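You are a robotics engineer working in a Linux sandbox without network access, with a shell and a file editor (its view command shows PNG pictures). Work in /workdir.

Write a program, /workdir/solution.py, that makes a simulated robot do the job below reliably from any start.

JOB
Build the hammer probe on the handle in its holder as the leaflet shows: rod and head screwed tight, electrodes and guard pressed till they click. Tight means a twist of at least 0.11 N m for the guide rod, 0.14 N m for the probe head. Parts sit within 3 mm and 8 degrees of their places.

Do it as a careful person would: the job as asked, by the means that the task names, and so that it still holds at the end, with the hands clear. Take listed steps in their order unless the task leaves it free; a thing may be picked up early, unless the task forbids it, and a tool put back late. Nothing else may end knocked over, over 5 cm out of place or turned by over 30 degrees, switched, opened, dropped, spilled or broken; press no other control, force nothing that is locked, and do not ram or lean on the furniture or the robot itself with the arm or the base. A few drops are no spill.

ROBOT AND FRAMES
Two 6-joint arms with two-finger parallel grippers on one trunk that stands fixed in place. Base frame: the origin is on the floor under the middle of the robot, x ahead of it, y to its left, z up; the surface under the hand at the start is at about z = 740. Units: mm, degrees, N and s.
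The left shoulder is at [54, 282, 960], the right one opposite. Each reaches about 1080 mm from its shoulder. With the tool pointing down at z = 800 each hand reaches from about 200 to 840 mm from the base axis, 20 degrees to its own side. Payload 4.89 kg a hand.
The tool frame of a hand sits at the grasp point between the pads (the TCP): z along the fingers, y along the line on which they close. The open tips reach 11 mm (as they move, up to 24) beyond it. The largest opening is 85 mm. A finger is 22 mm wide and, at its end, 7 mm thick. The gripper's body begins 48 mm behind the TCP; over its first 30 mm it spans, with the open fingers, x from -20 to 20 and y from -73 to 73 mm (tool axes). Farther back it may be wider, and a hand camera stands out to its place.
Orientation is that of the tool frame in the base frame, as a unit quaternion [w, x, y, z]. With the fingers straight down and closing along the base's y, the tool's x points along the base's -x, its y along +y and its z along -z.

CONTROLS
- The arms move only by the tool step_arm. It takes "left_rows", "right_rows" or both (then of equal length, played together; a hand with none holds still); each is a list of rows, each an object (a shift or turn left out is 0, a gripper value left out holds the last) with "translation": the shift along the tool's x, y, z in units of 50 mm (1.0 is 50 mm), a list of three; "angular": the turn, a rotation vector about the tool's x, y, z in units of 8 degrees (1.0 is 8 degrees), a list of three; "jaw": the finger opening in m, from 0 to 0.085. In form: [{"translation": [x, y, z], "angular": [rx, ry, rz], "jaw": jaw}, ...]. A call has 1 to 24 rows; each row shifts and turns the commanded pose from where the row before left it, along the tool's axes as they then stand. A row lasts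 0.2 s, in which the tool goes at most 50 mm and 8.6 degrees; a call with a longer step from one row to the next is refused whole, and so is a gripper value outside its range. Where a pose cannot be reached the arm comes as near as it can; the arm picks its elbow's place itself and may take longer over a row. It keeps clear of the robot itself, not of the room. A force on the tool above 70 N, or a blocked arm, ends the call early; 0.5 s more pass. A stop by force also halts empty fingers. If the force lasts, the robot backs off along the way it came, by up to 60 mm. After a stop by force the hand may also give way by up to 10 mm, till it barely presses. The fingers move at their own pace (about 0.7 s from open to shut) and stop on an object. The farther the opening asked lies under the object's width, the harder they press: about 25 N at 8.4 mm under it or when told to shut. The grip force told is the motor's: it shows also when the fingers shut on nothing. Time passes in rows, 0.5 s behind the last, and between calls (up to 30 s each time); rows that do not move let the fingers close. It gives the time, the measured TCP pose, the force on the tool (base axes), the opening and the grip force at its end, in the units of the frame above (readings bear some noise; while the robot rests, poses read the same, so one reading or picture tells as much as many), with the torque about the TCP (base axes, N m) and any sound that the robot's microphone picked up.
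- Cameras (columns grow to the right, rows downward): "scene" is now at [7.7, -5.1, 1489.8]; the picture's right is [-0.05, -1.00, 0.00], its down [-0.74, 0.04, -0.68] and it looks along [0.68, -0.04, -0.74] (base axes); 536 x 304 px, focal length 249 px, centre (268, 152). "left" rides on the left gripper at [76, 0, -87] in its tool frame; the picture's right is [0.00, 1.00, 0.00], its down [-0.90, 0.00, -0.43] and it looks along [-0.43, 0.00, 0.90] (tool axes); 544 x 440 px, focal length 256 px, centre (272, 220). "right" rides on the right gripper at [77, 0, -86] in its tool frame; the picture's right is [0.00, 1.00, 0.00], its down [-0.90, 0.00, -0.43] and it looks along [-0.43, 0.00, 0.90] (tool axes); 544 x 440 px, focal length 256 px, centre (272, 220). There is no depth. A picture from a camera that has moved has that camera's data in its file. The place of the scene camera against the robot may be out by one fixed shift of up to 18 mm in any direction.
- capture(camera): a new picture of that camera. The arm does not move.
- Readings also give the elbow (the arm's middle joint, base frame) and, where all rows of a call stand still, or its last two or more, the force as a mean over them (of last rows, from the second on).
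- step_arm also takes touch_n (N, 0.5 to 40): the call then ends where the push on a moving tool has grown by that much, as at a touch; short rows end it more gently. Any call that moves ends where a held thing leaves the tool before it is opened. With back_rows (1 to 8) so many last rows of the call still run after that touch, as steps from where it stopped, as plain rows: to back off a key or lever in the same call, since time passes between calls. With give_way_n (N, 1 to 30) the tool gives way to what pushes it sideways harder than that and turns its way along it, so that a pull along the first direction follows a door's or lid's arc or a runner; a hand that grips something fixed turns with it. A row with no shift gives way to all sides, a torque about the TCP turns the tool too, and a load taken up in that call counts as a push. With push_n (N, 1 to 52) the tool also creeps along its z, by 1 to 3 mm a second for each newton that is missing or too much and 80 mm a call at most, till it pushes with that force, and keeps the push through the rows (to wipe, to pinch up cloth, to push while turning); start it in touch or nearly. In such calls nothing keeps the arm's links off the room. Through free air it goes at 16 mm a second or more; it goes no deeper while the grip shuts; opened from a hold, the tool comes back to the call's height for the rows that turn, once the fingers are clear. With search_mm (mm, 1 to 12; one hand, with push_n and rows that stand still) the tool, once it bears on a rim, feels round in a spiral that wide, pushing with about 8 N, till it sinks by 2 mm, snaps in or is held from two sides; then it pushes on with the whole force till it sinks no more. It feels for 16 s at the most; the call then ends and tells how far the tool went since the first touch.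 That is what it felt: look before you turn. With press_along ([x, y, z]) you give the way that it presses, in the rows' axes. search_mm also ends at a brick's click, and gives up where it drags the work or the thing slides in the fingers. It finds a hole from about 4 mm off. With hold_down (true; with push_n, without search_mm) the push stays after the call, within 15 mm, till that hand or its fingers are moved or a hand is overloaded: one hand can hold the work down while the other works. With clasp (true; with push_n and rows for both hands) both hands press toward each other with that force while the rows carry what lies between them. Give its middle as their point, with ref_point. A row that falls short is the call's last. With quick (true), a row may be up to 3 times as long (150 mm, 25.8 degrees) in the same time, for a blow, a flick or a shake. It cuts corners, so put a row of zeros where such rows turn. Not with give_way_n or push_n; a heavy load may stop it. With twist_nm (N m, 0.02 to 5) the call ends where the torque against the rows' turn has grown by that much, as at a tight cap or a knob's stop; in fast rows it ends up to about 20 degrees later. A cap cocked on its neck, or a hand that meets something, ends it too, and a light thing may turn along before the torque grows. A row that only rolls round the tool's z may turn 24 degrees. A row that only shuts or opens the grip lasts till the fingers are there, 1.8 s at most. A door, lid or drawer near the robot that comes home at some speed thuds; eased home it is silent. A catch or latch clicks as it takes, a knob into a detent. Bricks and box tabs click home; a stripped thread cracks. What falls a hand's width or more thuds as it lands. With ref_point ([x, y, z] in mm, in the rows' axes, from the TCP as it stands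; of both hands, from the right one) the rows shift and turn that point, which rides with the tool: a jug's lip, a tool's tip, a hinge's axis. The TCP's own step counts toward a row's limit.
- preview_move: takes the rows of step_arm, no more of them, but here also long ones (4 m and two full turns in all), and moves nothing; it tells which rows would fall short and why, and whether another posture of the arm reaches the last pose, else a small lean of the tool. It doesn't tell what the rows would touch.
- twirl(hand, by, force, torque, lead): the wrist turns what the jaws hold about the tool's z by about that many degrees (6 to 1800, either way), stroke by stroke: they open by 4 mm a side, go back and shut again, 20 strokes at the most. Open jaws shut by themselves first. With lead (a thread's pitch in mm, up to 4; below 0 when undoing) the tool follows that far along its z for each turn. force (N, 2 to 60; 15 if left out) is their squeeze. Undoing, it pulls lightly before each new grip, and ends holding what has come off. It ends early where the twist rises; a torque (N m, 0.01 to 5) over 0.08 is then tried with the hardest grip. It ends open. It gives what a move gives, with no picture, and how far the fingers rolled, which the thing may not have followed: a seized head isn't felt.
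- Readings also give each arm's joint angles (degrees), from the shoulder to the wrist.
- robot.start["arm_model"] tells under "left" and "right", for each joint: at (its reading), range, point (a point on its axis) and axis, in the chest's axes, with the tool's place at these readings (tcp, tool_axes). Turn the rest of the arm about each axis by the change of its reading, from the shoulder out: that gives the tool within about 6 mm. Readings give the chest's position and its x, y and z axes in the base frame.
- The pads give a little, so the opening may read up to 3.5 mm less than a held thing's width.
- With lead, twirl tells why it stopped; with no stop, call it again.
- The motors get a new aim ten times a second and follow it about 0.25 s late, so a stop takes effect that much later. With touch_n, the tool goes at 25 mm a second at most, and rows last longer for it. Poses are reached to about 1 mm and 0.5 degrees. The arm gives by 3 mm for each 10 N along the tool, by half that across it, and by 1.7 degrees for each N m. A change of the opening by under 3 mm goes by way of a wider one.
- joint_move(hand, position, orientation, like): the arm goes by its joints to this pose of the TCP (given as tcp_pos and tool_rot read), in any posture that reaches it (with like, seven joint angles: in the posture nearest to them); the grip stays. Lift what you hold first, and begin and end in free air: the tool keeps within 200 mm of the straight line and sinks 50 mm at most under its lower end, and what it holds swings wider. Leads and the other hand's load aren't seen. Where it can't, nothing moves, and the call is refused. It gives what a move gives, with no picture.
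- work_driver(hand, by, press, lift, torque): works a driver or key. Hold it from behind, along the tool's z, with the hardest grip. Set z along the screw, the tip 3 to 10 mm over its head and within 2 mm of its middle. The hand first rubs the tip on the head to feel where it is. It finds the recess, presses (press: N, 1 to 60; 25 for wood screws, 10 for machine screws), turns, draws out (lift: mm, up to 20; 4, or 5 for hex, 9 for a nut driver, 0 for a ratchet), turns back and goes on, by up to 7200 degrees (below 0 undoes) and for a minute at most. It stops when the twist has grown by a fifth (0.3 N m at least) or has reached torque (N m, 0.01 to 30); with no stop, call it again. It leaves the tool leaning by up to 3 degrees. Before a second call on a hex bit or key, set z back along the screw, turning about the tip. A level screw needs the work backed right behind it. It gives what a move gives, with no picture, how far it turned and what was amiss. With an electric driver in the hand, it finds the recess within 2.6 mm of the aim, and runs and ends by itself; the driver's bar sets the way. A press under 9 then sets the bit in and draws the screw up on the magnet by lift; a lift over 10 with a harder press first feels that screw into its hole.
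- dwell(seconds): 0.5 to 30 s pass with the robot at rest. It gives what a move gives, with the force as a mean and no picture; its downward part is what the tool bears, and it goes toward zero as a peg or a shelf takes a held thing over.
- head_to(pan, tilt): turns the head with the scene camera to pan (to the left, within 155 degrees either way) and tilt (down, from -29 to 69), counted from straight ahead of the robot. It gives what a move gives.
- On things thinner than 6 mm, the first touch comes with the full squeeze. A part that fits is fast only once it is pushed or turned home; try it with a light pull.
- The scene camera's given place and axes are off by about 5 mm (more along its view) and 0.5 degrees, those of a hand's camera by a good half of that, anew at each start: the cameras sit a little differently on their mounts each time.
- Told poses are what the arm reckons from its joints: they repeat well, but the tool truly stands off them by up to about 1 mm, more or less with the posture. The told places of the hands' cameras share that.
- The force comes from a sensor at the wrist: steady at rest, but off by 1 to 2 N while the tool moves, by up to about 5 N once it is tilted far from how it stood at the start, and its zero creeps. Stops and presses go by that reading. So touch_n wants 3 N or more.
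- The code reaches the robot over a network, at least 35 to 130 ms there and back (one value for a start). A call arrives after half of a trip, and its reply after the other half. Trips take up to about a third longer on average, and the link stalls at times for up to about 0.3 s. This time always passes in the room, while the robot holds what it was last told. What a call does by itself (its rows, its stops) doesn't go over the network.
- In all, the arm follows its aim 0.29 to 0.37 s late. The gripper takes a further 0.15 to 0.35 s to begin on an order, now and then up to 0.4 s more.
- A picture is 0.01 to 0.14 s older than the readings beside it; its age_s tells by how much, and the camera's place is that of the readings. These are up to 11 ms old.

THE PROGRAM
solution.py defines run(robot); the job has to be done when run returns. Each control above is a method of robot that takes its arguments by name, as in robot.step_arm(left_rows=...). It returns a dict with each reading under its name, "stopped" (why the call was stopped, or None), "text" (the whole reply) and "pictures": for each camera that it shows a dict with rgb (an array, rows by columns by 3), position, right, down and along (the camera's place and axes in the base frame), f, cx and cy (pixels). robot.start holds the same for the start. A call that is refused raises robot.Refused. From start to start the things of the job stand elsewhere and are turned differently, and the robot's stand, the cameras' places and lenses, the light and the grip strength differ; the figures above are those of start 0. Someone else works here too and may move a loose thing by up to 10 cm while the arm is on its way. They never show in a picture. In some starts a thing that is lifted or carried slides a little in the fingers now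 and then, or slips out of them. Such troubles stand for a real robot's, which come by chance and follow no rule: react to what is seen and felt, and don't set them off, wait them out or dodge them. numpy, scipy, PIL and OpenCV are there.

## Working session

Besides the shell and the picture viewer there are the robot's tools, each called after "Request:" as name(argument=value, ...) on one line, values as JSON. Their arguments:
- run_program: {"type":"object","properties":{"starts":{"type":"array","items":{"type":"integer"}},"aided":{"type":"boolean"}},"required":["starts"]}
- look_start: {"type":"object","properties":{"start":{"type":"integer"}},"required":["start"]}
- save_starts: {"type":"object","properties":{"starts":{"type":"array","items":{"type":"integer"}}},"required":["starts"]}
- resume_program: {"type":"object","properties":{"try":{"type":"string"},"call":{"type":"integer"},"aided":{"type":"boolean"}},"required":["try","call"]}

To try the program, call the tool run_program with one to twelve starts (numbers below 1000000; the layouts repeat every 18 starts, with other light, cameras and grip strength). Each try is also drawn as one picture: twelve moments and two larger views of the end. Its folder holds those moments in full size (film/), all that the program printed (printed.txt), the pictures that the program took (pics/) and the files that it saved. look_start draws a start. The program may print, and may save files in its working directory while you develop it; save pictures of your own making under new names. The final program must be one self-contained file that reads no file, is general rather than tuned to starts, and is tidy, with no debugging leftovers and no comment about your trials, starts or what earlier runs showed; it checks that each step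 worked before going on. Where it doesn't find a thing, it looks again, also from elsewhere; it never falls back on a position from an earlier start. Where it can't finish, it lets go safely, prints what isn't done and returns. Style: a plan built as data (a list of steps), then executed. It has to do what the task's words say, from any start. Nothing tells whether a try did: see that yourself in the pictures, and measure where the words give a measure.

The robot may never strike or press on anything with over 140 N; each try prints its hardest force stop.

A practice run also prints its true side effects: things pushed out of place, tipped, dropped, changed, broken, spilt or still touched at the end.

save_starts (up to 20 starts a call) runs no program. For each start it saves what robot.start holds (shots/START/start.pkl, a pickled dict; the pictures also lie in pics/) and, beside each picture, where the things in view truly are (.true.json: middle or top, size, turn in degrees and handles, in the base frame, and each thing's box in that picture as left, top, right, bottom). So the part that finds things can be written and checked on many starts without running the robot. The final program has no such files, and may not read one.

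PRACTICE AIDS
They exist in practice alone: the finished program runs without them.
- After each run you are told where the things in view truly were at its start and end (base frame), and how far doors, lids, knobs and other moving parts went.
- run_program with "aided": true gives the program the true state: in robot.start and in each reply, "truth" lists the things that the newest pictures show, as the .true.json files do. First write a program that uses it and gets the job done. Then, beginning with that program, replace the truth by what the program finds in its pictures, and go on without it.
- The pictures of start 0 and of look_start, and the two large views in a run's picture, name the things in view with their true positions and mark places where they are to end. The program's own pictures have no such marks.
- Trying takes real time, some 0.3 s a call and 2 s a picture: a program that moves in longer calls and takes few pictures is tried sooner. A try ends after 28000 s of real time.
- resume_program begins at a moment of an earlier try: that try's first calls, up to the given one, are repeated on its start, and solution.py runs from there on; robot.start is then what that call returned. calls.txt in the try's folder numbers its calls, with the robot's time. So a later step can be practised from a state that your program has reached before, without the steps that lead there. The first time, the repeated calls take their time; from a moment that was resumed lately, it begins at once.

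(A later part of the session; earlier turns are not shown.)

```bash
cd /workdir; grep -v '^[0-9]* [0-9]*    [lr] ' runs/029_start100/trace.txt | awk '$1>=50 && $1<=185' | grep -v 'found [gepbs][ulrf]\(a\|e\|o\|f\|i\)[rcbfd][dte]\|sight_load\|twist\|stand_back\|examine\|sight_probe\|survey\|=====\|missing \[\]' | cut -c1-170; echo; grep -v '^[0-9]* [0-9]*    [lr] ' runs/029_start102/trace.txt | awk '$1>=50 && $1<=235' | grep -v 'found [gepbs][ulrf]\(a\|e\|o\|f\|i\)[rcbfd][dte]\|sight_load\|twist\|stand_back\|examine\|sight_probe\|survey\|=====\|missing \[\]' | cut -c1-170
```

```text
51 89 >> Setback (screw the guide rod into the handle): the guide rod slipped out of the left hand
51 89 let_go 
68 118 inspect 
73 132 best_fit guide rod [71, 73] merit 0.24 err[-0.2, 34.3, -2.1] tilt 88/90 yaw 0/1.0
73 132 best_fit guide rod [71, 73] merit 0.28 err[-0.2, 25.3, -1.7] tilt 89/90 yaw 1/1.0
73 132 take ('left', 'guide rod', 48, 90, np.int64(0), 9)
75 145 refine confirm guide rod [75] score 0.25 moved [-0.1, -0.6, -0.4] 0.7 err[-0.3, 24.7, -2.2] tilt 89/90 yaw 0/1.0
75 145 refine confirm guide rod [71, 73, 75] score 0.30 moved [-0.0, 0.0, 0.1] 0.1 err[-0.2, 25.3, -1.7] tilt 88/90 yaw 0/1.0
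78 149 refine confirm guide rod [78] score 0.27 moved [-0.6, 0.2, -1.8] 0.8 err[-0.8, 25.5, -3.4] tilt 88/90 yaw 1/1.0
78 149 refine confirm guide rod [71, 73, 75, 78] score 0.28 moved [-0.2, 0.0, 0.2] 0.2 err[-0.4, 25.3, -1.4] tilt 89/90 yaw 1/1.0
79 150 >> Setback (screw the guide rod into the handle): the left hand did not get hold of the guide rod
79 150 let_go 
96 180 inspect 
101 194 best_fit guide rod [99, 101] merit 0.27 err[-0.2, 24.9, -3.3] tilt 86/90 yaw 0/0.0
101 194 best_fit guide rod [99, 101] merit 0.27 err[-0.2, 24.9, -3.2] tilt 86/90 yaw 0/0.0
101 194 take ('left', 'guide rod', 48, 90, np.int64(0), 9)
103 204 refine confirm guide rod [103] score 0.27 moved [-0.5, 0.3, -1.2] 0.1 err[-0.7, 25.2, -4.4] tilt 86/90 yaw 0/0.0
103 204 refine confirm guide rod [99, 101, 103] score 0.28 moved [-0.0, 0.1, -0.1] 0.1 err[-0.2, 24.9, -3.3] tilt 86/90 yaw 0/0.0
106 208 refine confirm guide rod [106] score 0.26 moved [0.0, -0.1, -0.5] 0.9 err[-0.2, 24.8, -3.8] tilt 85/90 yaw -0/0.0
106 208 refine confirm guide rod [99, 101, 103, 106] score 0.27 moved [-0.1, 0.0, -0.3] 0.2 err[-0.3, 25.0, -3.6] tilt 86/90 yaw 0/0.0
107 209 >> Setback (screw the guide rod into the handle): the left hand did not get hold of the guide rod
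107 209 let_go 
124 239 inspect 
129 250 best_fit guide rod [127, 129] merit 0.23 err[-4.8, 24.3, -3.4] tilt 90/90 yaw -0/0.0
129 250 best_fit guide rod [127, 129] merit 0.27 err[2.2, 3.1, -20.3] tilt 91/90 yaw -89/0.0
129 250 take ('left', 'guide rod', 48, 90, np.int64(0), 9)
131 260 refine confirm guide rod [131] score 0.30 moved [1.1, 0.6, -0.5] 2.3 err[3.3, 3.7, -20.7] tilt 93/90 yaw -90/0.0
131 260 refine confirm guide rod [127, 129, 131] score 0.28 moved [0.7, 0.0, -1.4] 1.0 err[2.9, 3.1, -21.6] tilt 91/90 yaw -87/0.0
134 264 refine confirm guide rod [134] score 0.18 moved [-2.0, 0.7, -0.3] 1.6 err[0.8, 3.8, -21.9] tilt 91/90 yaw -89/0.0
134 264 refine confirm guide rod [127, 129, 131, 134] score 0.27 moved [0.5, 0.1, -1.1] 0.5 err[3.3, 3.1, -22.7] tilt 90/90 yaw -67/0.0
137 268 hand_over 
143 280 take ('right', 'guide rod', 100, 0, 0, 9)
145 281 refine confirm guide rod [145] score 0.08 moved [0.8, 0.1, 0.9] 0.5 err[-0.1, -16.3, -12.3] tilt 46/135 yaw -90/-103.0
145 281 >> Setback (screw the guide rod into the handle): the guide rod has moved
148 287 set_down 
152 299 let_go 
169 330 inspect 
173 339 best_fit guide rod [171, 173] merit 0.38 err[-0.1, -0.4, 0.2] tilt 93/93 yaw 120/47.0
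173 339 best_fit guide rod [171, 173] merit 0.39 err[-0.1, -0.4, 0.2] tilt 93/93 yaw 120/47.0
173 339 take ('right', 'guide rod', 48, -90, np.int64(0), 9)
175 348 refine confirm guide rod [175] score 0.33 moved [0.1, 0.4, -0.7] 0.4 err[0.0, -0.0, -0.5] tilt 93/93 yaw 120/47.0
175 348 refine confirm guide rod [171, 173, 175] score 0.39 moved [0.1, 0.1, -0.3] 0.0 err[-0.0, -0.3, -0.0] tilt 93/93 yaw 120/47.0
178 352 refine confirm guide rod [178] score 0.35 moved [0.1, 0.1, -0.2] 0.2 err[0.1, -0.2, -0.2] tilt 93/93 yaw 120/47.0
178 352 refine confirm guide rod [171, 173, 175, 178] score 0.39 moved [0.1, 0.1, -0.2] 0.1 err[0.1, -0.2, -0.2] tilt 93/93 yaw 120/47.0
181 357 hand_over 

51 103 >> Setback (screw the guide rod into the handle): the guide rod slipped out of the left hand
51 103 let_go 
68 130 missing ['guide rod']
78 151 missing ['guide rod']
88 173 inspect 
93 185 best_fit guide rod [91, 93] merit 0.20 err[1.5, 27.2, -8.3] tilt 88/97 yaw -1/31.0
93 185 best_fit guide rod [91, 93] merit 0.21 err[4.7, 26.1, -19.3] tilt 96/97 yaw 90/31.0
93 185 take ('left', 'guide rod', 48, -90, np.int64(0), 9)
95 196 refine confirm guide rod [95] score 0.18 moved [-1.0, -0.8, -0.4] 2.2 err[3.7, 25.3, -19.7] tilt 96/97 yaw 90/31.0
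95 196 refine confirm guide rod [91, 93, 95] score 0.24 moved [0.0, 0.0, -0.1] 0.0 err[4.7, 26.2, -19.3] tilt 96/97 yaw 90/31.0
98 200 refine confirm guide rod [98] score 0.08 moved [-1.3, -1.0, -1.1] 1.5 err[6.4, 25.1, -21.5] tilt 95/90 yaw 89/-6.0
98 200 >> Setback (screw the guide rod into the handle): the guide rod has moved
98 200 let_go 
113 224 inspect 
118 244 best_fit guide rod [116, 118] merit 0.18 err[12.6, 28.0, -24.4] tilt 94/90 yaw 90/-6.0
118 244 best_fit guide rod [116, 118] merit 0.18 err[12.7, 27.9, -24.4] tilt 94/90 yaw 90/-6.0
118 244 >> Setback (screw the guide rod into the handle): the guide rod is not where it was
132 266 inspect 
137 280 best_fit guide rod [135, 137] merit 0.25 err[5.4, -0.3, -21.4] tilt 91/90 yaw 78/-6.0
137 280 best_fit guide rod [135, 137] merit 0.26 err[5.4, -0.3, -21.6] tilt 91/90 yaw 70/-6.0
142 296 >> Setback (screw the guide rod into the handle): there was no room to get at the guide rod
157 319 inspect 
162 330 best_fit guide rod [160, 162] merit 0.12 err[5.0, 38.6, -4.2] tilt 91/108 yaw -1/11.0
162 330 best_fit guide rod [160, 162] merit 0.12 err[5.0, 38.6, -4.2] tilt 91/108 yaw -1/11.0
162 330 take ('left', 'guide rod', 48, -90, np.int64(0), 9)
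165 345 refine confirm guide rod [165] score 0.22 moved [-1.1, -1.1, -0.1] 0.6 err[3.9, 37.5, -4.4] tilt 91/108 yaw -1/11.0
165 345 refine confirm guide rod [160, 162, 165] score 0.18 moved [0.0, 0.1, -0.1] 0.7 err[5.1, 38.7, -4.3] tilt 92/108 yaw -0/11.0
168 350 refine confirm guide rod [168] score 0.18 moved [0.0, -1.0, -1.4] 1.2 err[5.1, 37.7, -5.7] tilt 91/108 yaw -1/9.0
168 350 refine confirm guide rod [160, 162, 165, 168] score 0.18 moved [0.0, -0.0, -0.1] 0.4 err[5.1, 38.6, -4.4] tilt 91/108 yaw -0/9.0
169 351 >> Setback (screw the guide rod into the handle): the left hand did not get hold of the guide rod
169 351 let_go 
185 380 inspect 
190 393 best_fit guide rod [188, 190] merit 0.16 err[4.8, 3.1, -13.8] tilt 94/108 yaw 75/6.0
190 393 best_fit guide rod [188, 190] merit 0.21 err[6.7, 1.3, -11.7] tilt 97/108 yaw 76/6.0
190 393 take ('left', 'guide rod', 69, -105, np.int64(-6), 9)
192 414 refine confirm guide rod [192] score 0.21 moved [-1.3, 0.1, 0.8] 0.4 err[5.4, 1.4, -11.0] tilt 97/108 yaw 76/6.0
192 414 refine confirm guide rod [188, 190, 192] score 0.25 moved [-0.4, -0.2, 0.8] 1.1 err[6.3, 1.1, -11.0] tilt 98/108 yaw 76/6.0
195 418 refine confirm guide rod [195] score 0.16 moved [-1.0, -0.2, -0.1] 0.1 err[5.2, 0.9, -11.1] tilt 98/108 yaw 76/6.0
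195 418 >> Setback (screw the guide rod into the handle): the guide rod has moved
195 418 let_go 
211 445 inspect 
216 460 best_fit guide rod [214, 216] merit 0.14 err[1.1, 3.0, -12.8] tilt 95/108 yaw 76/6.0
216 460 best_fit guide rod [214, 216] merit 0.13 err[5.2, 3.0, -13.4] tilt 96/108 yaw 78/6.0
216 460 take ('left', 'guide rod', 69, -105, np.int64(-6), 9)
218 482 refine confirm guide rod [218] score 0.19 moved [-0.1, -0.0, 0.0] 0.1 err[5.1, 3.0, -13.4] tilt 96/108 yaw 78/6.0
218 482 refine confirm guide rod [214, 216, 218] score 0.19 moved [-0.1, -0.2, -0.1] 0.1 err[5.0, 2.8, -13.5] tilt 96/108 yaw 78/6.0
221 487 refine confirm guide rod [221] score 0.17 moved [0.0, -1.5, 2.0] 0.8 err[5.1, 1.4, -11.5] tilt 97/108 yaw 78/6.0
221 487 refine confirm guide rod [214, 216, 218, 221] score 0.18 moved [-0.0, 0.0, -0.1] 0.1 err[5.0, 2.8, -13.5] tilt 96/108 yaw 78/6.0
224 491 set_down 
228 505 let_go 
230 509 inspect 
234 513 best_fit guide rod [232, 234] merit 0.43 err[-0.2, -0.5, -0.4] tilt 94/93 yaw -149/123.0
234 513 best_fit guide rod [232, 234] merit 0.43 err[-0.1, -0.5, -0.4] tilt 94/93 yaw -150/123.0
234 513 take ('left', 'guide rod', 69, -90, np.int64(0), 9)
```

```bash
cd /workdir && wc -l src/*.py && ls dev runs | head -100
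```

```text
   97 src/00_base.py
  112 src/10_kit.py
  233 src/20_vision.py
  244 src/30_arm.py
  113 src/40_cell.py
  204 src/50_find.py
  250 src/60_grip.py
  313 src/70_mount.py
  114 src/80_plan.py
 1680 total
dev:
base.py
build.py
collect1.py
data.py
drop.py
e1.py
e10.py
e11.py
e12.py
e2.py
e3.py
e4.py
e5.py
e6.py
e7.py
e8.py
e9.py
fake.py
fault.py
few.py
list.py
log.py
mont.py
over.py
py
rec.py
selfmap.py
sol.py
src_v1
src_v2
src_v3
src_v4
src_v5
src_v6
sub.py
summ.py
t_cal.py
t_cal2.py
t_cal3.py
t_col.py
t_dbg.py
t_dims.py
t_fall.py
t_far.py
t_feat.py
t_feat2.py
t_find.py
t_guard.py
t_insp.py
t_lens.py
t_load.py
t_merit.py
t_mnt.py
t_needle.py
t_plan.py
t_re.py
t_refind.py
t_refind2.py
t_rod.py
t_room.py
t_route.py
t_short.py
t_show.py
t_steel.py
t_streak.py
t_streak2.py
t_twist.py
t_w.py
t_why.py
tq.py
tq2.py
truecal.pkl
undo.py
zoom.py

runs:
002_start1
003_start0
004_start0
005_start0
006_start18
007_start0
008_start0
009_start0
010_start0
011_start0
012_start0
013_start0
014_start0
015_start0
016_start1
016_start10
016_start11
017_start0
017_start12
017_start13
017_start15
017_start17
017_start2
```

```bash
cd /workdir && cat src/00_base.py src/10_kit.py
```

```text
"""Build the hammer probe on the handle in its holder, as the leaflet shows.

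The hand cameras find the parts by fitting edge models to their pictures, every move is checked
against a model of the work place, and every joint is checked by touch, sound and sight.
Units are mm, degrees, N and N m. Poses are 4 x 4 matrices, in the base frame unless said otherwise.
"""
import copy
import itertools
import re
from collections.abc import Callable
from dataclasses import dataclass
from functools import cache, partial

import cv2
import numpy as np
from numpy.linalg import inv, norm
from scipy import ndimage
from scipy.spatial.distance import cdist
from scipy.spatial.transform import Rotation


class Failed(Exception):
    """Something did not work; another try may mend it."""


# ---------------------------------------------------------------------------------------- geometry

X, Y, Z = np.eye(3)


def unit(vectors):
    return vectors / np.maximum(norm(vectors, axis=-1, keepdims=True), 1e-9)


def angle(a, b):
    return np.degrees(np.arccos(np.clip(np.sum(unit(a) * unit(b), axis=-1), -1, 1)))


def shift(vector):
    pose = np.eye(4)
    pose[:3, 3] = vector
    return pose


def turn(rotvec):
    pose = np.eye(4)
    pose[:3, :3] = cv2.Rodrigues(np.radians(np.asarray(rotvec, float)))[0]
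    return pose


def rotvec_of(poses):
    return Rotation.from_matrix(poses[..., :3, :3]).as_rotvec(degrees=True)


def apply(pose, points):
    return points @ pose[:3, :3].T + pose[:3, 3]


def about(point, rotvec):
    """The motion that turns about an axis through the point."""
    return shift(point) @ turn(rotvec) @ shift(-point)


def blend(start, end, count):
    """count + 1 poses along the straight way from start to end."""
    rotvec, way = rotvec_of(inv(start) @ end), end[:3, 3] - start[:3, 3]
    return np.array([shift(way * s) @ start @ turn(rotvec * s) for s in np.linspace(0, 1, count + 1)])


DOWN = turn(180 * Y)
SPINS = np.array([turn(spin * Z) for spin in range(0, 360, 15)])


def pointing(yaw, lean):
    """A tool that points down, leant towards the heading yaw, with its camera on the low side."""
    return turn(yaw * Z) @ turn(-lean * Y) @ DOWN


class Solids:
    """Boxes and cylinders, each given as (pose of its middle, half sizes, is it round)."""

    def __init__(self, items):
        into = np.array([inv(pose) for pose, _, _ in items], np.float32)
        self.axes, self.offsets = into[:, :3, :3].transpose(1, 2, 0), into[:, :3, 3].T
        self.half = np.array([half for _, half, _ in items], np.float32).T
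        self.round = np.array([is_round for _, _, is_round in items])

    def distance(self, points):
        """The signed distance from each point to the nearest solid."""
        points = points.astype(np.float32)
        x, y, z = (np.abs(points @ self.axes[k] + self.offsets[k]) for k in range(3))
        x, y = np.where(self.round, np.sqrt(x * x + y * y), x), np.where(self.round, 0, y)
        x, y, z = x - self.half[0], y - self.half[1], z - self.half[2]
        outside = np.sqrt(np.maximum(x, 0) ** 2 + np.maximum(y, 0) ** 2 + np.maximum(z, 0) ** 2)
        return (outside + np.minimum(np.maximum(np.maximum(x, y), z), 0)).min(axis=-1)


# ----------------------------------------------------------------------------------------- the kit

@dataclass(frozen=True)
class Shape:
    """A turned part. Its frame has z along its axis, from its foot to its top as it is mounted."""
    name: str
    height: float
    tubes: tuple          # (x offset, z from, z to, radius, bore radius)
    rings: tuple = ()     # further circles that show: (x offset, z, radius)
    colour: str = 'steel'
    grips: tuple = ()     # (height on the axis, depth of that point behind the finger tips, width)
    squeeze: float = 10   # how far under the width the fingers are told to go
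    reversible: bool = False
    stands: bool = True

    @property
    def radius(self):
        return max(tube[3] for tube in self.tubes)

    @property
    def bulk(self):
        """The tube that shows most."""
        return max(self.tubes, key=lambda tube: (tube[2] - tube[1]) * tube[3])

    @property
    def lying(self):
        """Its tilt as it lies on its side."""
        return 90 if self.stands else 94

    @property
    def spins(self):
        """The turns about its axis that make it look different."""
        return SPINS[:12:2] if any(tube[0] for tube in self.tubes) else SPINS[:1]


HOLDER = Shape('holder', 34, ((0, 0.5, 7.6, 44, 0), (0, 8, 33.7, 29.8, 18)), colour='brown')
HANDLE = Shape('handle', 78, ((0, 0, 62, 15.9, 0), (0, 62, 78, 15.6, 0)), ((0, 78, 5.5), (0, 76.5, 4.2)),
               grips=((53, 7.6, 32),))
ROD = Shape('guide rod', 134, ((0, 0, 10, 4, 0), (0, 10, 23, 11, 0), (0, 23, 122, 5, 0), (0, 122, 134, 4, 0)),
            grips=((100, 16, 10), (69, 6, 10), (48, 5, 10)), stands=False)
BUFFER = Shape('buffer', 12, ((0, 1.5, 10.5, 13, 5.5), (0, 0, 12, 11.5, 7.3)), colour='red',
               grips=((6, 3.5, 26), (8, 3, 26)), squeeze=4, reversible=True)
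WEIGHT = Shape('slide weight', 62, ((0, 2, 60, 18, 5.5),), ((0, 0, 16), (0, 0, 7.5), (0, 62, 16), (0, 62, 7.5)),
               grips=((45, 10, 36), (31, 10, 36)), reversible=True)
HEAD = Shape('probe head', 29, ((0, 0, 16, 23, 4.5), (0, 16, 18.4, 21, 0), (12.5, 18.4, 29, 6.5, 4), (-12.5, 18.4, 29, 6.5, 4)),
             colour='yellow', grips=((7, 4, 46), (11, 4, 46)))
ELECTRODE = Shape('electrode', 45, ((0, 0, 9, 2.5, 0), (0, 9, 21.7, 5.8, 0), (0, 21.7, 42, 1.5, 0)), colour='black',
                  grips=((17.5, 4.5, 12), (22, 4.5, 12), (22, 2.3, 12)))
GUARD = Shape('guard', 56, ((0, 0, 52, 25, 21.5), (0, 52, 56, 22, 0)), colour='orange', grips=((38, 10, 50),))

TABLE_TOP, BOARD_THICKNESS = 740, 9
# In the board's frame, whose origin lies on the board's top under the handle. Boxes are (middle, half sizes).
IN_CRADLES = shift((-121, 230, 22)) @ turn(90 * X)
BOARD = ((-30, 0, -4.5), (170, 317, 4.5))
TABLE = ((0, 0, -109), (900, 900, 100))
FITTINGS = (((-63, -220, 6), (40, 15, 6)), ((-121, 181, 13), (20, 5, 13)), ((-121, 123, 13), (20, 5, 13)))
# What is kept clear of behind the board, and beyond each of its ends.
BEHIND = (((415, 0, 0), (200, 350, 60)), ((435, 0, 0), (200, 350, 140)), ((455, 0, 0), (200, 350, 270)))
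BEYOND = (((0, 200, 0), (300, 200, 30)), ((0, 235, 0), (300, 200, 85)))
# What is kept clear of until the handle has been found, and until the loose parts have been.
UNKNOWN = (((100, 0, 0), (600, 900, 130)), ((450, 0, 0), (220, 900, 270)))
BLANKET = ((0, 0, 0), (300, 400, 62))


@dataclass(eq=False)
class Body:
    shape: Shape
    pose: np.ndarray

    @property
    def axis(self):
        return self.pose[:3, 2]

    @property
    def middle(self):
        return self.at(self.shape.height / 2)

    @property
    def core(self):
        """The middle of its bulk."""
        return self.at(np.mean(self.shape.bulk[1:3]))

    @property
    def lowest(self):
        rims = [(x, z, radius) for x, low, high, radius, _ in self.shape.tubes for z in (low, high)]
        return min(apply(self.pose, x * X + z * Z)[2] - radius * norm(self.axis[:2]) for x, z, radius in (*rims, *self.shape.rings))

    def at(self, height):
        return self.pose[:3, 3] + height * self.axis

    def solids(self, grow=0):
        return [(self.pose @ shift((x, 0, (low + high) / 2)), np.add((radius, radius, (high - low) / 2), grow), True)
                for x, low, high, radius, _ in self.shape.tubes]

    def balls(self):
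        """Balls (x, y, z, radius) that stand for the body while it is carried."""
        return np.array([(*apply(self.pose, np.array([x, 0, z])), radius)
                         for x, low, high, radius, _ in self.shape.tubes
                         for z in np.linspace(low, high, 3 + int((high - low) / max(radius, 4)))[1:-1]])


def joined(*pieces):
    """One shape out of several, each given as (shape, x offset, height of its foot)."""
    tubes = [(x + dx, low + dz, high + dz, *radii) for shape, dx, dz in pieces for x, low, high, *radii in shape.tubes]
    rings = [(x + dx, z + dz, radius) for shape, dx, dz in pieces for x, z, radius in shape.rings]
    return Shape('probe', max(tube[2] for tube in tubes), tuple(tubes), tuple(rings))


def boxes(frame, items):
    return [(frame @ shift(middle), half, False) for middle, half in items]
```

```bash
cd /workdir && cat src/20_vision.py src/40_cell.py
```

```text
# ------------------------------------------------------------------------------------------ vision

RAY_STEPS = np.geomspace(0.8, 260, 44)
COMPASS = np.transpose([turn(heading * Z)[:2, 0] for heading in range(0, 360, 45)])
# Ranges of log(red / green), log(green / blue) and log(green / the picture's usual green).
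COLOURS = {'red': ((0.62, 9), (-9, 0.4), (-9, 9)),
           'orange': ((0.42, 1.2), (0.35, 9), (-9, 9)),
           'yellow': ((0, 0.45), (0.58, 9), (-9, 9)),
           'brown': ((0.19, 0.5), (0.05, 0.6), (-1.3, -0.2)),
           'black': ((-9, 0.4), (-9, 0.5), (-9, -0.65))}


@cache
def circles(shape):
    """Points and tangents on all circles of the shape."""
    found = {(x, z, r) for x, low, high, *radii in shape.tubes for z in (low, high) for r in radii if r}
    points, tangents = [], []
    for x, z, r in sorted(found.union(shape.rings)):
        turns = np.linspace(0, 2 * np.pi, int(np.clip(2.5 * r, 10, 56)), endpoint=False)[:, None]
        points.append(x * X + z * Z + r * (np.cos(turns) * X + np.sin(turns) * Y))
        tangents.append(np.cos(turns) * Y - np.sin(turns) * X)
    return np.concatenate(points), np.concatenate(tangents)


def outline(shape, eye):
    """Points and tangents on the shape's edges and flanks that can be seen from the eye."""
    points, tangents = ([part] for part in circles(shape))
    for x, low, high, radius, _ in shape.tubes:
        heading = np.arctan2(eye[1], eye[0] - x)
        spread = np.arccos(radius / max(np.hypot(eye[1], eye[0] - x), radius))
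        seen_length = (high - low) * np.sin(np.radians(angle(eye - low * Z, Z)))
        heights = np.linspace(low, high, 2 + int(seen_length / 2.2))[1:-1, None]
        for side in (heading - spread, heading + spread):
            points.append(x * X + heights * Z + radius * (np.cos(side) * X + np.sin(side) * Y))
            tangents.append(np.ones_like(heights) * Z)
    points, tangents = np.concatenate(points), np.concatenate(tangents)
    steps = RAY_STEPS[RAY_STEPS < shape.height + 2 * shape.radius]
    px, py, pz = (points[:, None] + steps[:, None] * unit(eye - points)[:, None]).astype(np.float32).transpose(2, 0, 1)
    hidden = np.zeros(px.shape, bool)
    for x, low, high, radius, bore in shape.tubes:
        out = (px - x) ** 2 + py ** 2
        hidden |= (pz > low + 0.05) & (pz < high - 0.05) & (out < (radius - 0.15) ** 2) & (out > 1.03 * bore ** 2)
    seen = ~hidden.any(axis=1)
    return points[seen], tangents[seen]


class View:
    """A picture from a hand's camera."""

    def __init__(self, picture, arm):
        self.arm = arm
        self.told = shift(picture['position'])
        self.told[:3, :3] = np.transpose([picture['right'], picture['down'], picture['along']])
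        self.focal, self.centre = picture['f'], np.array([picture['cx'], picture['cy']]) - 0.5
        rgb = cv2.GaussianBlur(picture['rgb'].astype(np.float32), (0, 0), 0.6)
        rgb *= 140 / np.median(rgb[:len(rgb) // 2, :, 1])
        self.image = cv2.transform(rgb, np.float32([[0.35, 0.45, 0.2], [1, -1, 0], [0.4, 0.4, -0.8]]))
        self.tones = cv2.transform(np.log((rgb + 6) / 146), np.float32([[1, -1, 0], [0, 1, -1], [0, 1, 0]]))
        slopes = cv2.Sobel(self.image, -1, 1, 0) + 1j * cv2.Sobel(self.image, -1, 0, 1)
        grain = (slopes ** 2).sum(axis=2) / ((np.abs(slopes) ** 2).sum(axis=2) + 2000)
        self.grain = cv2.GaussianBlur(np.dstack([grain.real, grain.imag]), (0, 0), 0.7)  # edges' doubled headings
        self.screens = np.zeros((0, 5))  # the way to each ball that hides things, its width and range

    def behind(self, balls):
        """The same view, without what these balls hide."""
        places = apply(inv(self.pose), balls[:, :3])
        ranges = norm(places, axis=1)
        widths = np.arcsin(np.minimum((balls[:, 3] + 1) / ranges, 1))
        shown = (ranges > balls[:, 3] + 10) & (np.radians(angle(places, Z)) - widths < 1)
        view = copy.copy(self)
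        view.screens = np.vstack([self.screens, np.column_stack([unit(places), np.cos(widths), ranges])[shown]])
        return view

    @property
    def pose(self):
        return self.told @ self.arm.mount

    @property
    def eye(self):
        return self.pose[:3, 3]

    def pixels(self, points):
        """Where points of the camera's frame lie in the picture."""
        return self.centre + self.focal * points[..., :2] / np.maximum(points[..., 2:], 1)

    def sees(self, points):
        """Which points of the camera's frame are in the picture and not behind the robot."""
        hidden = ((unit(points) @ self.screens[:, :3].T > self.screens[:, 3])
                  & (norm(points, axis=-1, keepdims=True) > self.screens[:, 4]))
        return (np.abs(self.pixels(points) - self.centre) < self.centre - 3).all(axis=-1) & ~hidden.any(axis=-1)

    def sample(self, image, pixels, method=cv2.INTER_LINEAR):
        return cv2.remap(image, pixels.astype(np.float32), None, method, borderMode=cv2.BORDER_REPLICATE)

    def likeness(self, points, colour):
        """For a grid of points, how much each looks like the colour (0 to 1), and whether it is seen.
        Steel has no colour of its own; it is told by its glints."""
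        points = apply(inv(self.pose), points)
        if colour == 'steel':
            detail = norm(self.image - cv2.GaussianBlur(self.image, (0, 0), 3), axis=2)
            share = self.sample(cv2.blur(np.minimum(detail / 30, 1), (3, 3)), self.pixels(points))
        else:
            tones = self.sample(self.tones, self.pixels(points))
            low, high = np.transpose(COLOURS[colour])
            share = np.clip(0.5 + np.minimum(tones - low, high - tones) / 0.1, 0, 1).prod(axis=-1)
        seen = self.sees(points)
        return share * seen, seen

    def edges(self, pixels, normals, reach):
        """How far along its normal the likeliest edge lies from each pixel, and how clear it is (0 to 1)."""
        steps = np.arange(-reach - 1, reach + 1.1, 0.5)
        centres = pixels[:, None] + steps[:, None] * normals[:, None]
        sideways = normals[:, None, ::-1] * (1, -1)
        before, middle, after = (self.sample(self.image, centres + s * sideways, cv2.INTER_CUBIC) for s in (-1, 0, 1))
        profile = (before + middle + after) / 3
        across = norm(profile[:, 2:] - profile[:, :-2], axis=2)
        along = norm(after - before, axis=2)[:, 2:-2] / 2
        left, peak, right = across[:, :-2], across[:, 1:-1], across[:, 2:]
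        strength = np.where((peak >= left) & (peak > right), np.maximum(peak - 1.5 * along - 1, 0), 0)
        clear = strength / (strength + 5)
        pick = np.arange(len(pixels)), np.argmax(np.sqrt(clear * np.sqrt(peak)) * np.exp(-(steps[2:-2] / reach) ** 2), axis=1)
        fine = 0.25 * (left[pick] - right[pick]) / np.minimum(left[pick] - 2 * peak[pick] + right[pick], -1e-3)
        return steps[2:-2][pick[1]] + np.clip(fine, -0.25, 0.25), clear[pick]


def project(view, model, pose):
    """The points on a model's edges that the view sees, with the model at a pose in the camera's frame,
    and the edges' normals in the picture."""
    points, tangents = model(inv(pose)[:3, 3])
    seen = view.sees(apply(pose, points))
    points, tangents = points[seen], tangents[seen]
    ways = view.pixels(apply(pose, points + 0.1 * tangents)) - view.pixels(apply(pose, points))
    return points, unit(ways)[:, ::-1] * (1, -1)


def sweep(body, views, span):
    """The body moved level, by up to the span, to where the views' edges run most like its own,
    and how far that likeness is beyond chance."""
    steps = np.linspace(-span, span, 17)
    moves = np.array([(x, y, 0) for x in steps for y in steps])
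    total, count = np.zeros(len(moves)), 10
    for view in views:
        pose = inv(view.pose) @ body.pose
        points, normals = (array[::2] for array in project(view, partial(outline, body.shape), pose))
        if len(points):
            grain = view.sample(view.grain, view.pixels(apply(pose, points) + (moves @ view.pose[:3, :3])[:, None]))
            doubled = (normals @ (1, 1j)) ** 2
            total += grain[..., 0] @ doubled.real + grain[..., 1] @ doubled.imag
            count += len(points)
    return Body(body.shape, shift(moves[total.argmax()]) @ body.pose), total.max() / np.sqrt(count)


def fit(views, model, place, spread, reaches):
    """Find the numbers x, near zero by their spread, for which a model's edges lie on those of the views.

    place(x, view) is the model's pose in the camera's frame. Gives x and the share of edges that were met.
    """
    spread = np.asarray(spread, float)
    x = np.zeros(len(spread))
    for reach in reaches:
        slopes, offsets, weights = [], [], []
        for view in views:
            pose = place(x, view)
            points, normals = project(view, model, pose)
            pixels = view.pixels(apply(pose, points))
            offset, clear = view.edges(pixels, normals, reach) if len(points) else np.zeros((2, 0))
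            moved = [view.pixels(apply(place(x + nudge, view), points)) for nudge in 0.05 * np.eye(len(x))]
            slopes.append(np.sum((moved - pixels) * normals, axis=2).T / 0.05)
            offsets.append(offset)
            weights.append(clear)
        slope, offset, clear = map(np.concatenate, (slopes, offsets, weights))
        step = np.zeros(len(x))
        for scale in reach * np.array([1, 0.6, 0.4, 0.3, 0.3]):
            weighted = slope.T * clear / (1 + ((offset - slope @ step) / scale) ** 2) ** 2 / 2
            step = np.linalg.solve(weighted @ slope + np.diag(spread ** -2), weighted @ offset - x / spread ** 2)
        x += step
    return x, np.sum(clear * np.exp(-((offset - slope @ step) / 0.9) ** 2)) / (len(clear) + 10)


def motion(x):
    return shift(x[:3]) @ turn(x[3:6])


def refine(body, views, spread=(8, 8, 8, 15, 15, 15), reaches=(6, 4, 3, 2, 2), frame=None):
    """The body at the pose that the views show, and how well it fits. The spread is along and about
    the axes of the frame, or else of the body's middle."""
    frame = body.pose @ shift(Z * body.shape.height / 2) if frame is None else frame
    frames, rest = {view: inv(view.pose) @ frame for view in views}, inv(frame) @ body.pose
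    x, score = fit(views, partial(outline, body.shape), lambda x, view: frames[view] @ motion(x) @ rest, spread, reaches)
    return Body(body.shape, frame @ motion(x) @ rest), score


def weakest(body, views):
    """The share of the body's edges that the views show on its two least clear sides, out of eight."""
    total, count = 0, 1
    for view in views:
        pose = inv(view.pose) @ body.pose
        points, normals = project(view, partial(outline, body.shape), pose)
        if len(points):
            pixels = view.pixels(apply(pose, points))
            offset, clear = view.edges(pixels, normals, 2)
            outward = np.sum((pixels - view.pixels(apply(inv(view.pose), body.middle))) * normals, axis=1)
            sides = (normals * np.sign(outward)[:, None]) @ COMPASS > 0.7
            shares = (clear * np.exp(-(offset / 0.9) ** 2)) @ sides / (sides.sum(axis=0) + 3)
            total, count = total + len(points) * np.sort(shares)[:2].mean(), count + len(points)
    return total / count


def coloured(body, views):
    """The share of the body's bulk that shows its colour."""
    _, low, high, radius, _ = body.shape.bulk
    ring = np.array([turn(heading * Z)[:3, 0] for heading in range(0, 360, 30)]) * 0.7 * radius
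    points = apply(body.pose, ring + np.linspace(low, high, 7)[1:-1, None, None] * Z)
    share, seen = np.sum([view.likeness(points, body.shape.colour) for view in views], axis=(0, 2, 3))
    return share / max(seen, 1)


def calibrate(arm, views, body):
    """Find where the arm's camera truly sits, from views of an upright body from several sides.
    Gives the body in its place, and how well it fits."""
    def place(x, view):
        return inv(view.pose @ motion(x)) @ shift(x[6:]) @ start.pose

    fits = []
    for offset in 6 * np.array([0 * Z, Z, -Z, X, -X, Y, -Y]):
        arm.mount = shift(offset)
        start, _ = sweep(body, views, 16)
        x, score = fit(views, partial(outline, body.shape), place, (4, 4, 4, 0.4, 0.4, 0.4, 4, 4, 4), (9, 7, 5, 3, 2, 2, 2))
        fits.append((score, arm.mount @ motion(x), shift(x[6:]) @ start.pose))
    score, arm.mount, pose = max(fits, key=lambda each: each[0])
    return Body(body.shape, pose), score


# ------------------------------------------------------------------------------------ the work place

SIGHT = unit(np.array([-0.2, 0, 1]))  # the way from a hand's camera that the fingers leave free
GRAZE = 1  # how much nearer the finger tips may come to the floor than to anything else
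STANCES = np.array([pointing(yaw, lean) for yaw in range(0, 360, 20) for lean in (-25, -10, 0, 15, 30, 45, 60, 72)])


class Cell:
    """The robot, and what is known of the things before it."""

    def __init__(self, robot):
        self.robot, self.readings = robot, dict(robot.start)
        self.arms = [Arm(self, 'left'), Arm(self, 'right')]
        self.random = np.random.default_rng(0)
        self.fast = False   # whether the present step's part has been felt or heard to be fast
        self.setbacks = 0   # in the present step
        self.board = shift((700, 0, TABLE_TOP + BOARD_THICKNESS))  # a guess, until the holder is found
        self.calibrated = False
        self.holder = None
        self.probe = None   # the handle with all that is built on it
        self.pending = None  # what may sit on the probe, but has not been found to be in its place
        self.loose = None   # the parts that lie about

    def call(self, control, **arguments):
        """Use a control and keep its readings. Tells why it was stopped or fell short, if it did."""
        reply = getattr(self.robot, control)(**arguments)
        self.readings.update(reply)
        for sound in re.findall('snap|pop', reply['text'].partition('heard:')[2].partition('\n')[0]):
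            self.fast = sound == 'snap'
        return reply['stopped'] or 'out of reach' * ('out of reach' in reply['text'])

    def settle(self, board):
        self.board, self.holder, self.probe = board, Body(HOLDER, board), Body(HANDLE, board)

    def other(self, arm):
        return self.arms[arm is self.arms[0]]

    def nearest(self, point):
        return min(self.arms, key=lambda arm: norm(arm.shoulder - point))

    def floor(self, points):
        """The height of the board or the table under the points."""
        beside = (np.abs(apply(inv(self.board), points) - BOARD[0]) > BOARD[1])[..., :2].any(axis=-1)
        return self.board[2, 3] - BOARD_THICKNESS * beside

    def rests(self, body):
        return -6 < body.lowest - self.floor(body.middle) < 25

    def carrier(self):
        return next((arm for arm in self.arms if arm.load), None)

    def things(self, without=(), grow=3):
        """The solids of all that is on the board. The things that stand free are grown by a margin."""
        items = boxes(self.board, [*FITTINGS, *[BLANKET] * (self.loose is None)]) + self.holder.solids()
        for body in (self.probe, self.pending, *(self.loose or ())):
            if body and body not in without:
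                items += body.solids(grow)
        return items

    def keep_out(self):
        """Other people's things lie beyond the board's ends and the loose parts, and the leaflet stands behind them."""
        x, y, _ = apply(inv(self.board), np.array([body.middle for body in (self.probe, *(self.loose or ()))])).T
        back = shift(np.clip(x.max() - BOARD[0][0] - BOARD[1][0] - 40, 0, 60) * X)
        ends = [shift(side * max(BOARD[1][1] + 8, (side * y).max() + 75) * Y) @ turn((90 - 90 * side) * Z) for side in (1, -1)]
        return boxes(self.board @ back, BEHIND) + [item for end in ends for item in boxes(self.board @ end, BEYOND)]

    def solids(self, without=(), grow=3):
        """All that is in the way."""
        if self.probe is None:
            return Solids(boxes(self.board, UNKNOWN))
        return Solids(boxes(self.board @ shift(-GRAZE * Z), (TABLE, BOARD)) + self.keep_out() + self.things(without, grow))

    def look(self, arm):
        self.call('capture', camera=arm.name)
        balls = np.concatenate([each.balls(each.posture[None], each.gap)[0] for each in self.arms])
        return View(self.readings['pictures'][arm.name], arm).behind(balls)

    def viewpoint(self, arm, target, distance, slant, unlike=(), apart=30, without=(), others=None):
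        """The nearest free pose from which the arm's camera sees the target at that distance and range
        of slants from the upright, so many degrees apart from cameras at the places in unlike."""
        eyes = target - distance * STANCES[:, :3, :3] @ SIGHT
        poses = STANCES.copy()
        poses[:, :3, 3] = eyes - STANCES[:, :3, :3] @ CAMERA
        postures, good = arm.solve(poses)
        slants = angle(eyes - target, Z)
        good &= (slants >= slant[0]) & (slants <= slant[1])
        for eye in unlike:
            good &= angle(eyes - target, eye - target) > apart
        solids, screens = self.solids(), self.solids(without)
        others = self.other(arm).present_balls() if others is None else others
        for k in np.argsort(arm.effort(postures) + self.random.uniform(0, 4 * self.setbacks, len(poses))):
            if good[k] and arm.clearance(postures[k][None], arm.gap, solids, others, arm.load) > TRAVEL_MARGIN + 4:
                ray = np.linspace(target, eyes[k], 24)[6:]
                if distance > 300 or min(screens.distance(ray).min(), (cdist(ray, others[:, :3]) - others[:, 3]).min()) > 9:
                    return poses[k]
        return None

    def observe(self, arm, target, shots, without=()):
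        """Views of the target from different sides, one for each (distance, slants) that can be had."""
        views = []
        self.other(arm).park()
        for distance, slant in shots:
            for farther, apart in ((1, 30), (1.25, 25), (1.7, 15)):
                pose = self.viewpoint(arm, target, farther * distance, slant, [view.eye for view in views], apart, without)
                if pose is not None:
                    arm.travel(pose)
                    views.append(self.look(arm))
                    break
        if not views:
            raise Failed(f'the {arm.name} camera cannot be brought to look there')
        return views
```

```bash
cd /workdir && cat src/50_find.py
```

```text
# ---------------------------------------------------------------------------------- finding things

GRID = 3
SEEN = 0.19  # the least merit of a fit that is believed
PERCHES = (7, 13)  # how high over the floor a fallen part may stand, on the holder's foot or on the block
SEARCH_ORDER = (GUARD, HEAD, BUFFER, WEIGHT, ROD, ELECTRODE)  # what may be mistaken for another part comes after it
CALIBRATION_SHOTS = ((170, (0, 15)), (190, (35, 60)), (260, (20, 45)), (180, (35, 60)), (170, (20, 45)), (240, (30, 60)))
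CLOSE_SHOTS = ((180, (0, 50)), (180, (0, 50)))


def overview(cell, stray):
    """Views of the whole board from above, from places that stray by so much from the usual ones."""
    views = []
    for arm in cell.arms:
        for ahead in (-120, 90):
            target = apply(cell.board, np.array([ahead, 150 * arm.side, 0]) + cell.random.uniform(-stray, stray, 3) * (X + Y))
            views += cell.observe(arm, target, [(380, (0, 30))])
    return views


def chart(cell, views, colour, height):
    """A grid of points at this height over the floor, and how much the views show the colour at each."""
    x, y = np.meshgrid(np.arange(-270, 220, GRID), np.arange(-420, 420, GRID))
    points = apply(cell.board, np.stack([x, y, 0 * x], axis=-1))
    points[..., 2] = cell.floor(points) + height
    share, seen = np.sum([view.likeness(points, colour) for view in views], axis=0)
    return points, share / (seen + 0.3)


def peaks(grid, width, least=0.03):
    """The indices of the grid's peaks, highest first."""
    found = np.nonzero((grid == ndimage.maximum_filter(grid, width)) & (grid > least))
    return tuple(index[np.argsort(-grid[found])] for index in found)


def seeds(cell, views, shape, height):
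    """The likely places of the shape, best first, from how the views look at this height over the floor."""
    points, level = chart(cell, views, shape.colour, height)
    size = 0.6 * shape.radius / GRID
    return points[peaks(ndimage.gaussian_filter(level, size) - ndimage.gaussian_filter(level, 3 * size), int(3 * size) + 3)]


def streaks(cell, views):
    """Where long glints lie on the floor, the rod's poses along each, either way round."""
    points, level = chart(cell, views, ROD.colour, 8)
    offsets, headings, answers = GRID * np.mgrid[-33:34, -33:34].T, np.arange(0, 180, 4), []
    for heading in headings:
        along, across = np.abs(offsets @ turn(heading * Z)[:2, :2]).transpose(2, 0, 1)
        beside, beyond = (across > 5) & (across < 15), (along > 70) & (along < 100)
        core, flanks, ends = (along < 67) & (across < 5), (along < 67) & beside, beyond & (across < 5)
        answers.append(cv2.filter2D(level, -1, core / core.sum() - 0.4 * flanks / flanks.sum() - 0.6 * ends / ends.sum()))
    found = peaks(np.max(answers, axis=0), 25, 0.7 * np.max(answers))
    return [[resting(cell, ROD, point, heading + flip, ROD.lying) for flip in (0, 180)]
            for point, heading in zip(points[found][:4], rotvec_of(cell.board)[2] + headings[np.argmax(answers, axis=0)[found]])]


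def resting(cell, shape, point, heading, tilt, perch=0, spin=SPINS[0]):
    """The shape with its core over the point and its top tilted towards the heading, that high over the floor."""
    body = Body(shape, turn(heading * Z) @ turn(tilt * Y) @ spin)
    floor = cell.floor(point + (0 < tilt < 45) * shape.radius * turn(heading * Z)[:3, 0])
    return Body(shape, shift((point - body.core) * (X + Y) + (floor + perch - body.lowest) * Z) @ body.pose)


def restings(cell, shape, point, fallen, likely=0):
    """The ways in which the shape may rest at the point: upright, or if it may have fallen, any way."""
    rim = cell.floor(point + shape.radius * SPINS[:, :3, 0]).max() - cell.floor(point)
    ways = [(0, 0, perch) for perch in {0, rim, *PERCHES * fallen} if shape.stands]
    if fallen:
        ways += [(heading, tilt, 0) for heading in range(0, 360, 90) for tilt in (15, 30) if shape.stands]
        ways += [(0, 180, 0)] * (shape.stands and not shape.reversible)
        ways += [(likely + heading, shape.lying, 0) for heading in range(0, 180 if shape.reversible else 360, 20)]
    return [resting(cell, shape, point, *way, spin) for way in ways for spin in shape.spins]


def suspects(cell, views, shape, fallen, taken):
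    """For each place where the shape seems to be and that is not taken, guesses at its pose there."""
    if shape is ROD:
        return streaks(cell, views) if fallen else [[Body(ROD, cell.board @ IN_CRADLES)]]
    places = seeds(cell, views, shape, shape.radius if fallen else shape.height if shape is WEIGHT else np.mean(shape.bulk[1:3]))
    return [restings(cell, shape, place, fallen) for place in places[taken.distance(places) > 5][:10]]


def merit_of(body, views, score):
    """How far a fit with that score can be believed, by the body's colour and by its edges all round.
    The weight mirrors what is about it, and the slender parts show faintly from some sides."""
    tint = 1 if body.shape is WEIGHT else min(0.4 + coloured(body, views), 1)
    all_round = 0.8 * score if body.shape is ROD else weakest(body, views) * (2.8 if body.shape is ELECTRODE else 1)
    return tint * np.sqrt(score * all_round)


def by_needle(body, views):
    """A lying electrode's sleeve looks alike from both ends: it lies the way on which the needle glints."""
    if body.shape is not ELECTRODE or abs(body.axis[2]) > 0.5:
        return body
    ways, needle = (body, Body(ELECTRODE, about(body.core, 180 * body.pose[:3, 0]) @ body.pose)), np.arange(33, 43)[None, :, None]
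    return max(ways, key=lambda way: sum(view.likeness(way.at(needle), 'steel')[0].sum() for view in views))


def best_fit(guesses, views, span, plausible):
    """The best of the guesses that is plausible after fitting, and its merit."""
    fits = [(0, None, 0)]
    for guess, _ in sorted((sweep(guess, views, span) for guess in guesses), key=lambda pair: -pair[1])[:4]:
        body, score = refine(guess, views, reaches=(5, 4, 3, 2, 2))
        if (flipped := by_needle(body, views)) is not body:
            body, score = refine(flipped, views, reaches=(3, 2, 2))
        merit = merit_of(body, views, score) * plausible(body)
        fits.append((merit * max(sweep(body, views, 0)[1], 0.1), body, merit))
    return max(fits, key=lambda each: each[0])[1:]


def find_station(cell, views):
    """Find the handle in its holder and the board under it, and calibrate both cameras on them."""
    station = joined((HOLDER, 0, 0), (HANDLE, 0, 0))
    guesses = [Body(station, shift((x, y, cell.board[2, 3]))) for x, y, _ in seeds(cell, views, HOLDER, 15)[:5]]
    feet = []
    for arm in reversed(cell.arms):
        own = [view for view in views if view.arm is arm]
        rough, score = max((sweep(guess, own, 22) for guess in guesses), key=lambda pair: pair[1], default=(None, 0))
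        if score > 2:
            cell.settle(board_under(rough.at(0), own))
            close = cell.observe(arm, cell.probe.at(55), CALIBRATION_SHOTS, without=[cell.probe])
            found, score = calibrate(arm, close, rough)
            feet += [found.at(0)] * bool(score > 0.3)
    if len(feet) < 2 or norm(feet[0] - feet[1]) > 4.5:
        raise Failed('the cameras do not agree on where the handle is')
    cell.settle(board_under(np.mean(feet, axis=0), views))
    cell.calibrated = True


def board_under(foot, views):
    """The board's frame, turned about the handle's foot so that its rim lies on that in the views."""
    corners = BOARD[0] + BOARD[1] * np.array([(1, 1, 1), (-1, 1, 1), (-1, -1, 1), (1, -1, 1), (1, 1, 1)])
    rim = np.concatenate([np.linspace(a, b, 30) for a, b in itertools.pairwise(corners)])
    tangents = np.repeat(unit(np.diff(corners, axis=0)), 30, axis=0)

    def turned(heading):
        (more,), score = fit(views, lambda eye: (rim, tangents),
                             lambda x, view: inv(view.pose) @ shift(foot) @ turn((heading + x[0]) * Z), (3,), (9, 5, 3))
        return score, heading + more

    return shift(foot) @ turn(max(map(turned, range(-40, 41, 4)))[1] * Z)


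def find_parts(cell, views, shapes):
    """Find these loose parts anew. Tells which of them are still missing."""
    built = [body for body in (cell.probe, cell.pending) if body]
    views = [view.behind(np.vstack([body.balls() for body in built])) for view in views]
    cell.loose, missing = [], []
    for shape in sorted(set(shapes), key=SEARCH_ORDER.index):
        wanted, fits = shapes.count(shape), []
        for fallen in (False, True):
            taken = Solids([item for body in (cell.holder, *built, *cell.loose) for item in body.solids()])
            fits += [best_fit(guesses, views, 12 + min(shape.height / 6, 10), cell.rests)
                     for guesses in suspects(cell, views, shape, fallen, taken)]
            found = []
            for body, merit in sorted(fits, key=lambda pair: -pair[1]):
                if (merit > SEEN and len(found) < wanted and taken.distance(body.middle[None])[0] > 3
                        and all(norm(body.middle - other.middle) > 1.5 * shape.radius for other in found)):
                    found.append(body)
            if len(found) == wanted:
                break
        cell.loose += found
        missing += [shape] * (wanted - len(found))
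    return missing


def survey(cell, shapes):
    """Find the loose parts, from other places if some do not show."""
    for stray in (25, 70, 110):
        cell.loose = None
        views = overview(cell, stray)
        if not cell.calibrated:
            find_station(cell, views)
        if not find_parts(cell, views, shapes):
            return


def inspect(cell, part):
    """Take a close look at a loose part, which may lie any way, and correct its pose.
    A faint fit is believed if it is just where the part was seen before."""
    views = cell.observe(cell.nearest(part.middle), part.middle, CLOSE_SHOTS, without=[part])
    views = [view.behind(cell.probe.balls()) for view in views]
    found, cradled = part, [Body(ROD, cell.board @ IN_CRADLES)] * (part.shape is ROD)
    for _ in range(2):
        guess, heading = found, np.degrees(np.arctan2(found.axis[1], found.axis[0]))
        found, merit = best_fit([guess, *cradled, *restings(cell, part.shape, guess.core, True, heading)], views, 8, cell.rests)
        if found is None:
            break
    if merit < SEEN / 2 or merit < SEEN and norm(found.middle - part.middle) > 3:
        raise Failed(f'the {part.shape.name} is not where it was')
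    flipped = part.shape.reversible and found.axis[2] < 0
    part.pose = found.pose @ about(part.shape.height / 2 * Z, 180 * X * flipped)
    return views


def confirm(part, views):
    """Check that the newest view still shows the part in its place, and correct its pose by all views."""
    shown, _ = project(views[-1], partial(outline, part.shape), inv(views[-1].pose) @ part.pose)
    seen, score = refine(part, views[-1:], (3, 3, 3, 3, 3, 3), (7, 4, 3, 2))
    if len(shown) > 25 and (score < 0.17 or norm(seen.middle - part.middle) > 5):
        raise Failed(f'the {part.shape.name} has moved')
    part.pose = refine(part, views, (2, 2, 2, 3, 3, 3), (3, 2, 2))[0].pose
```

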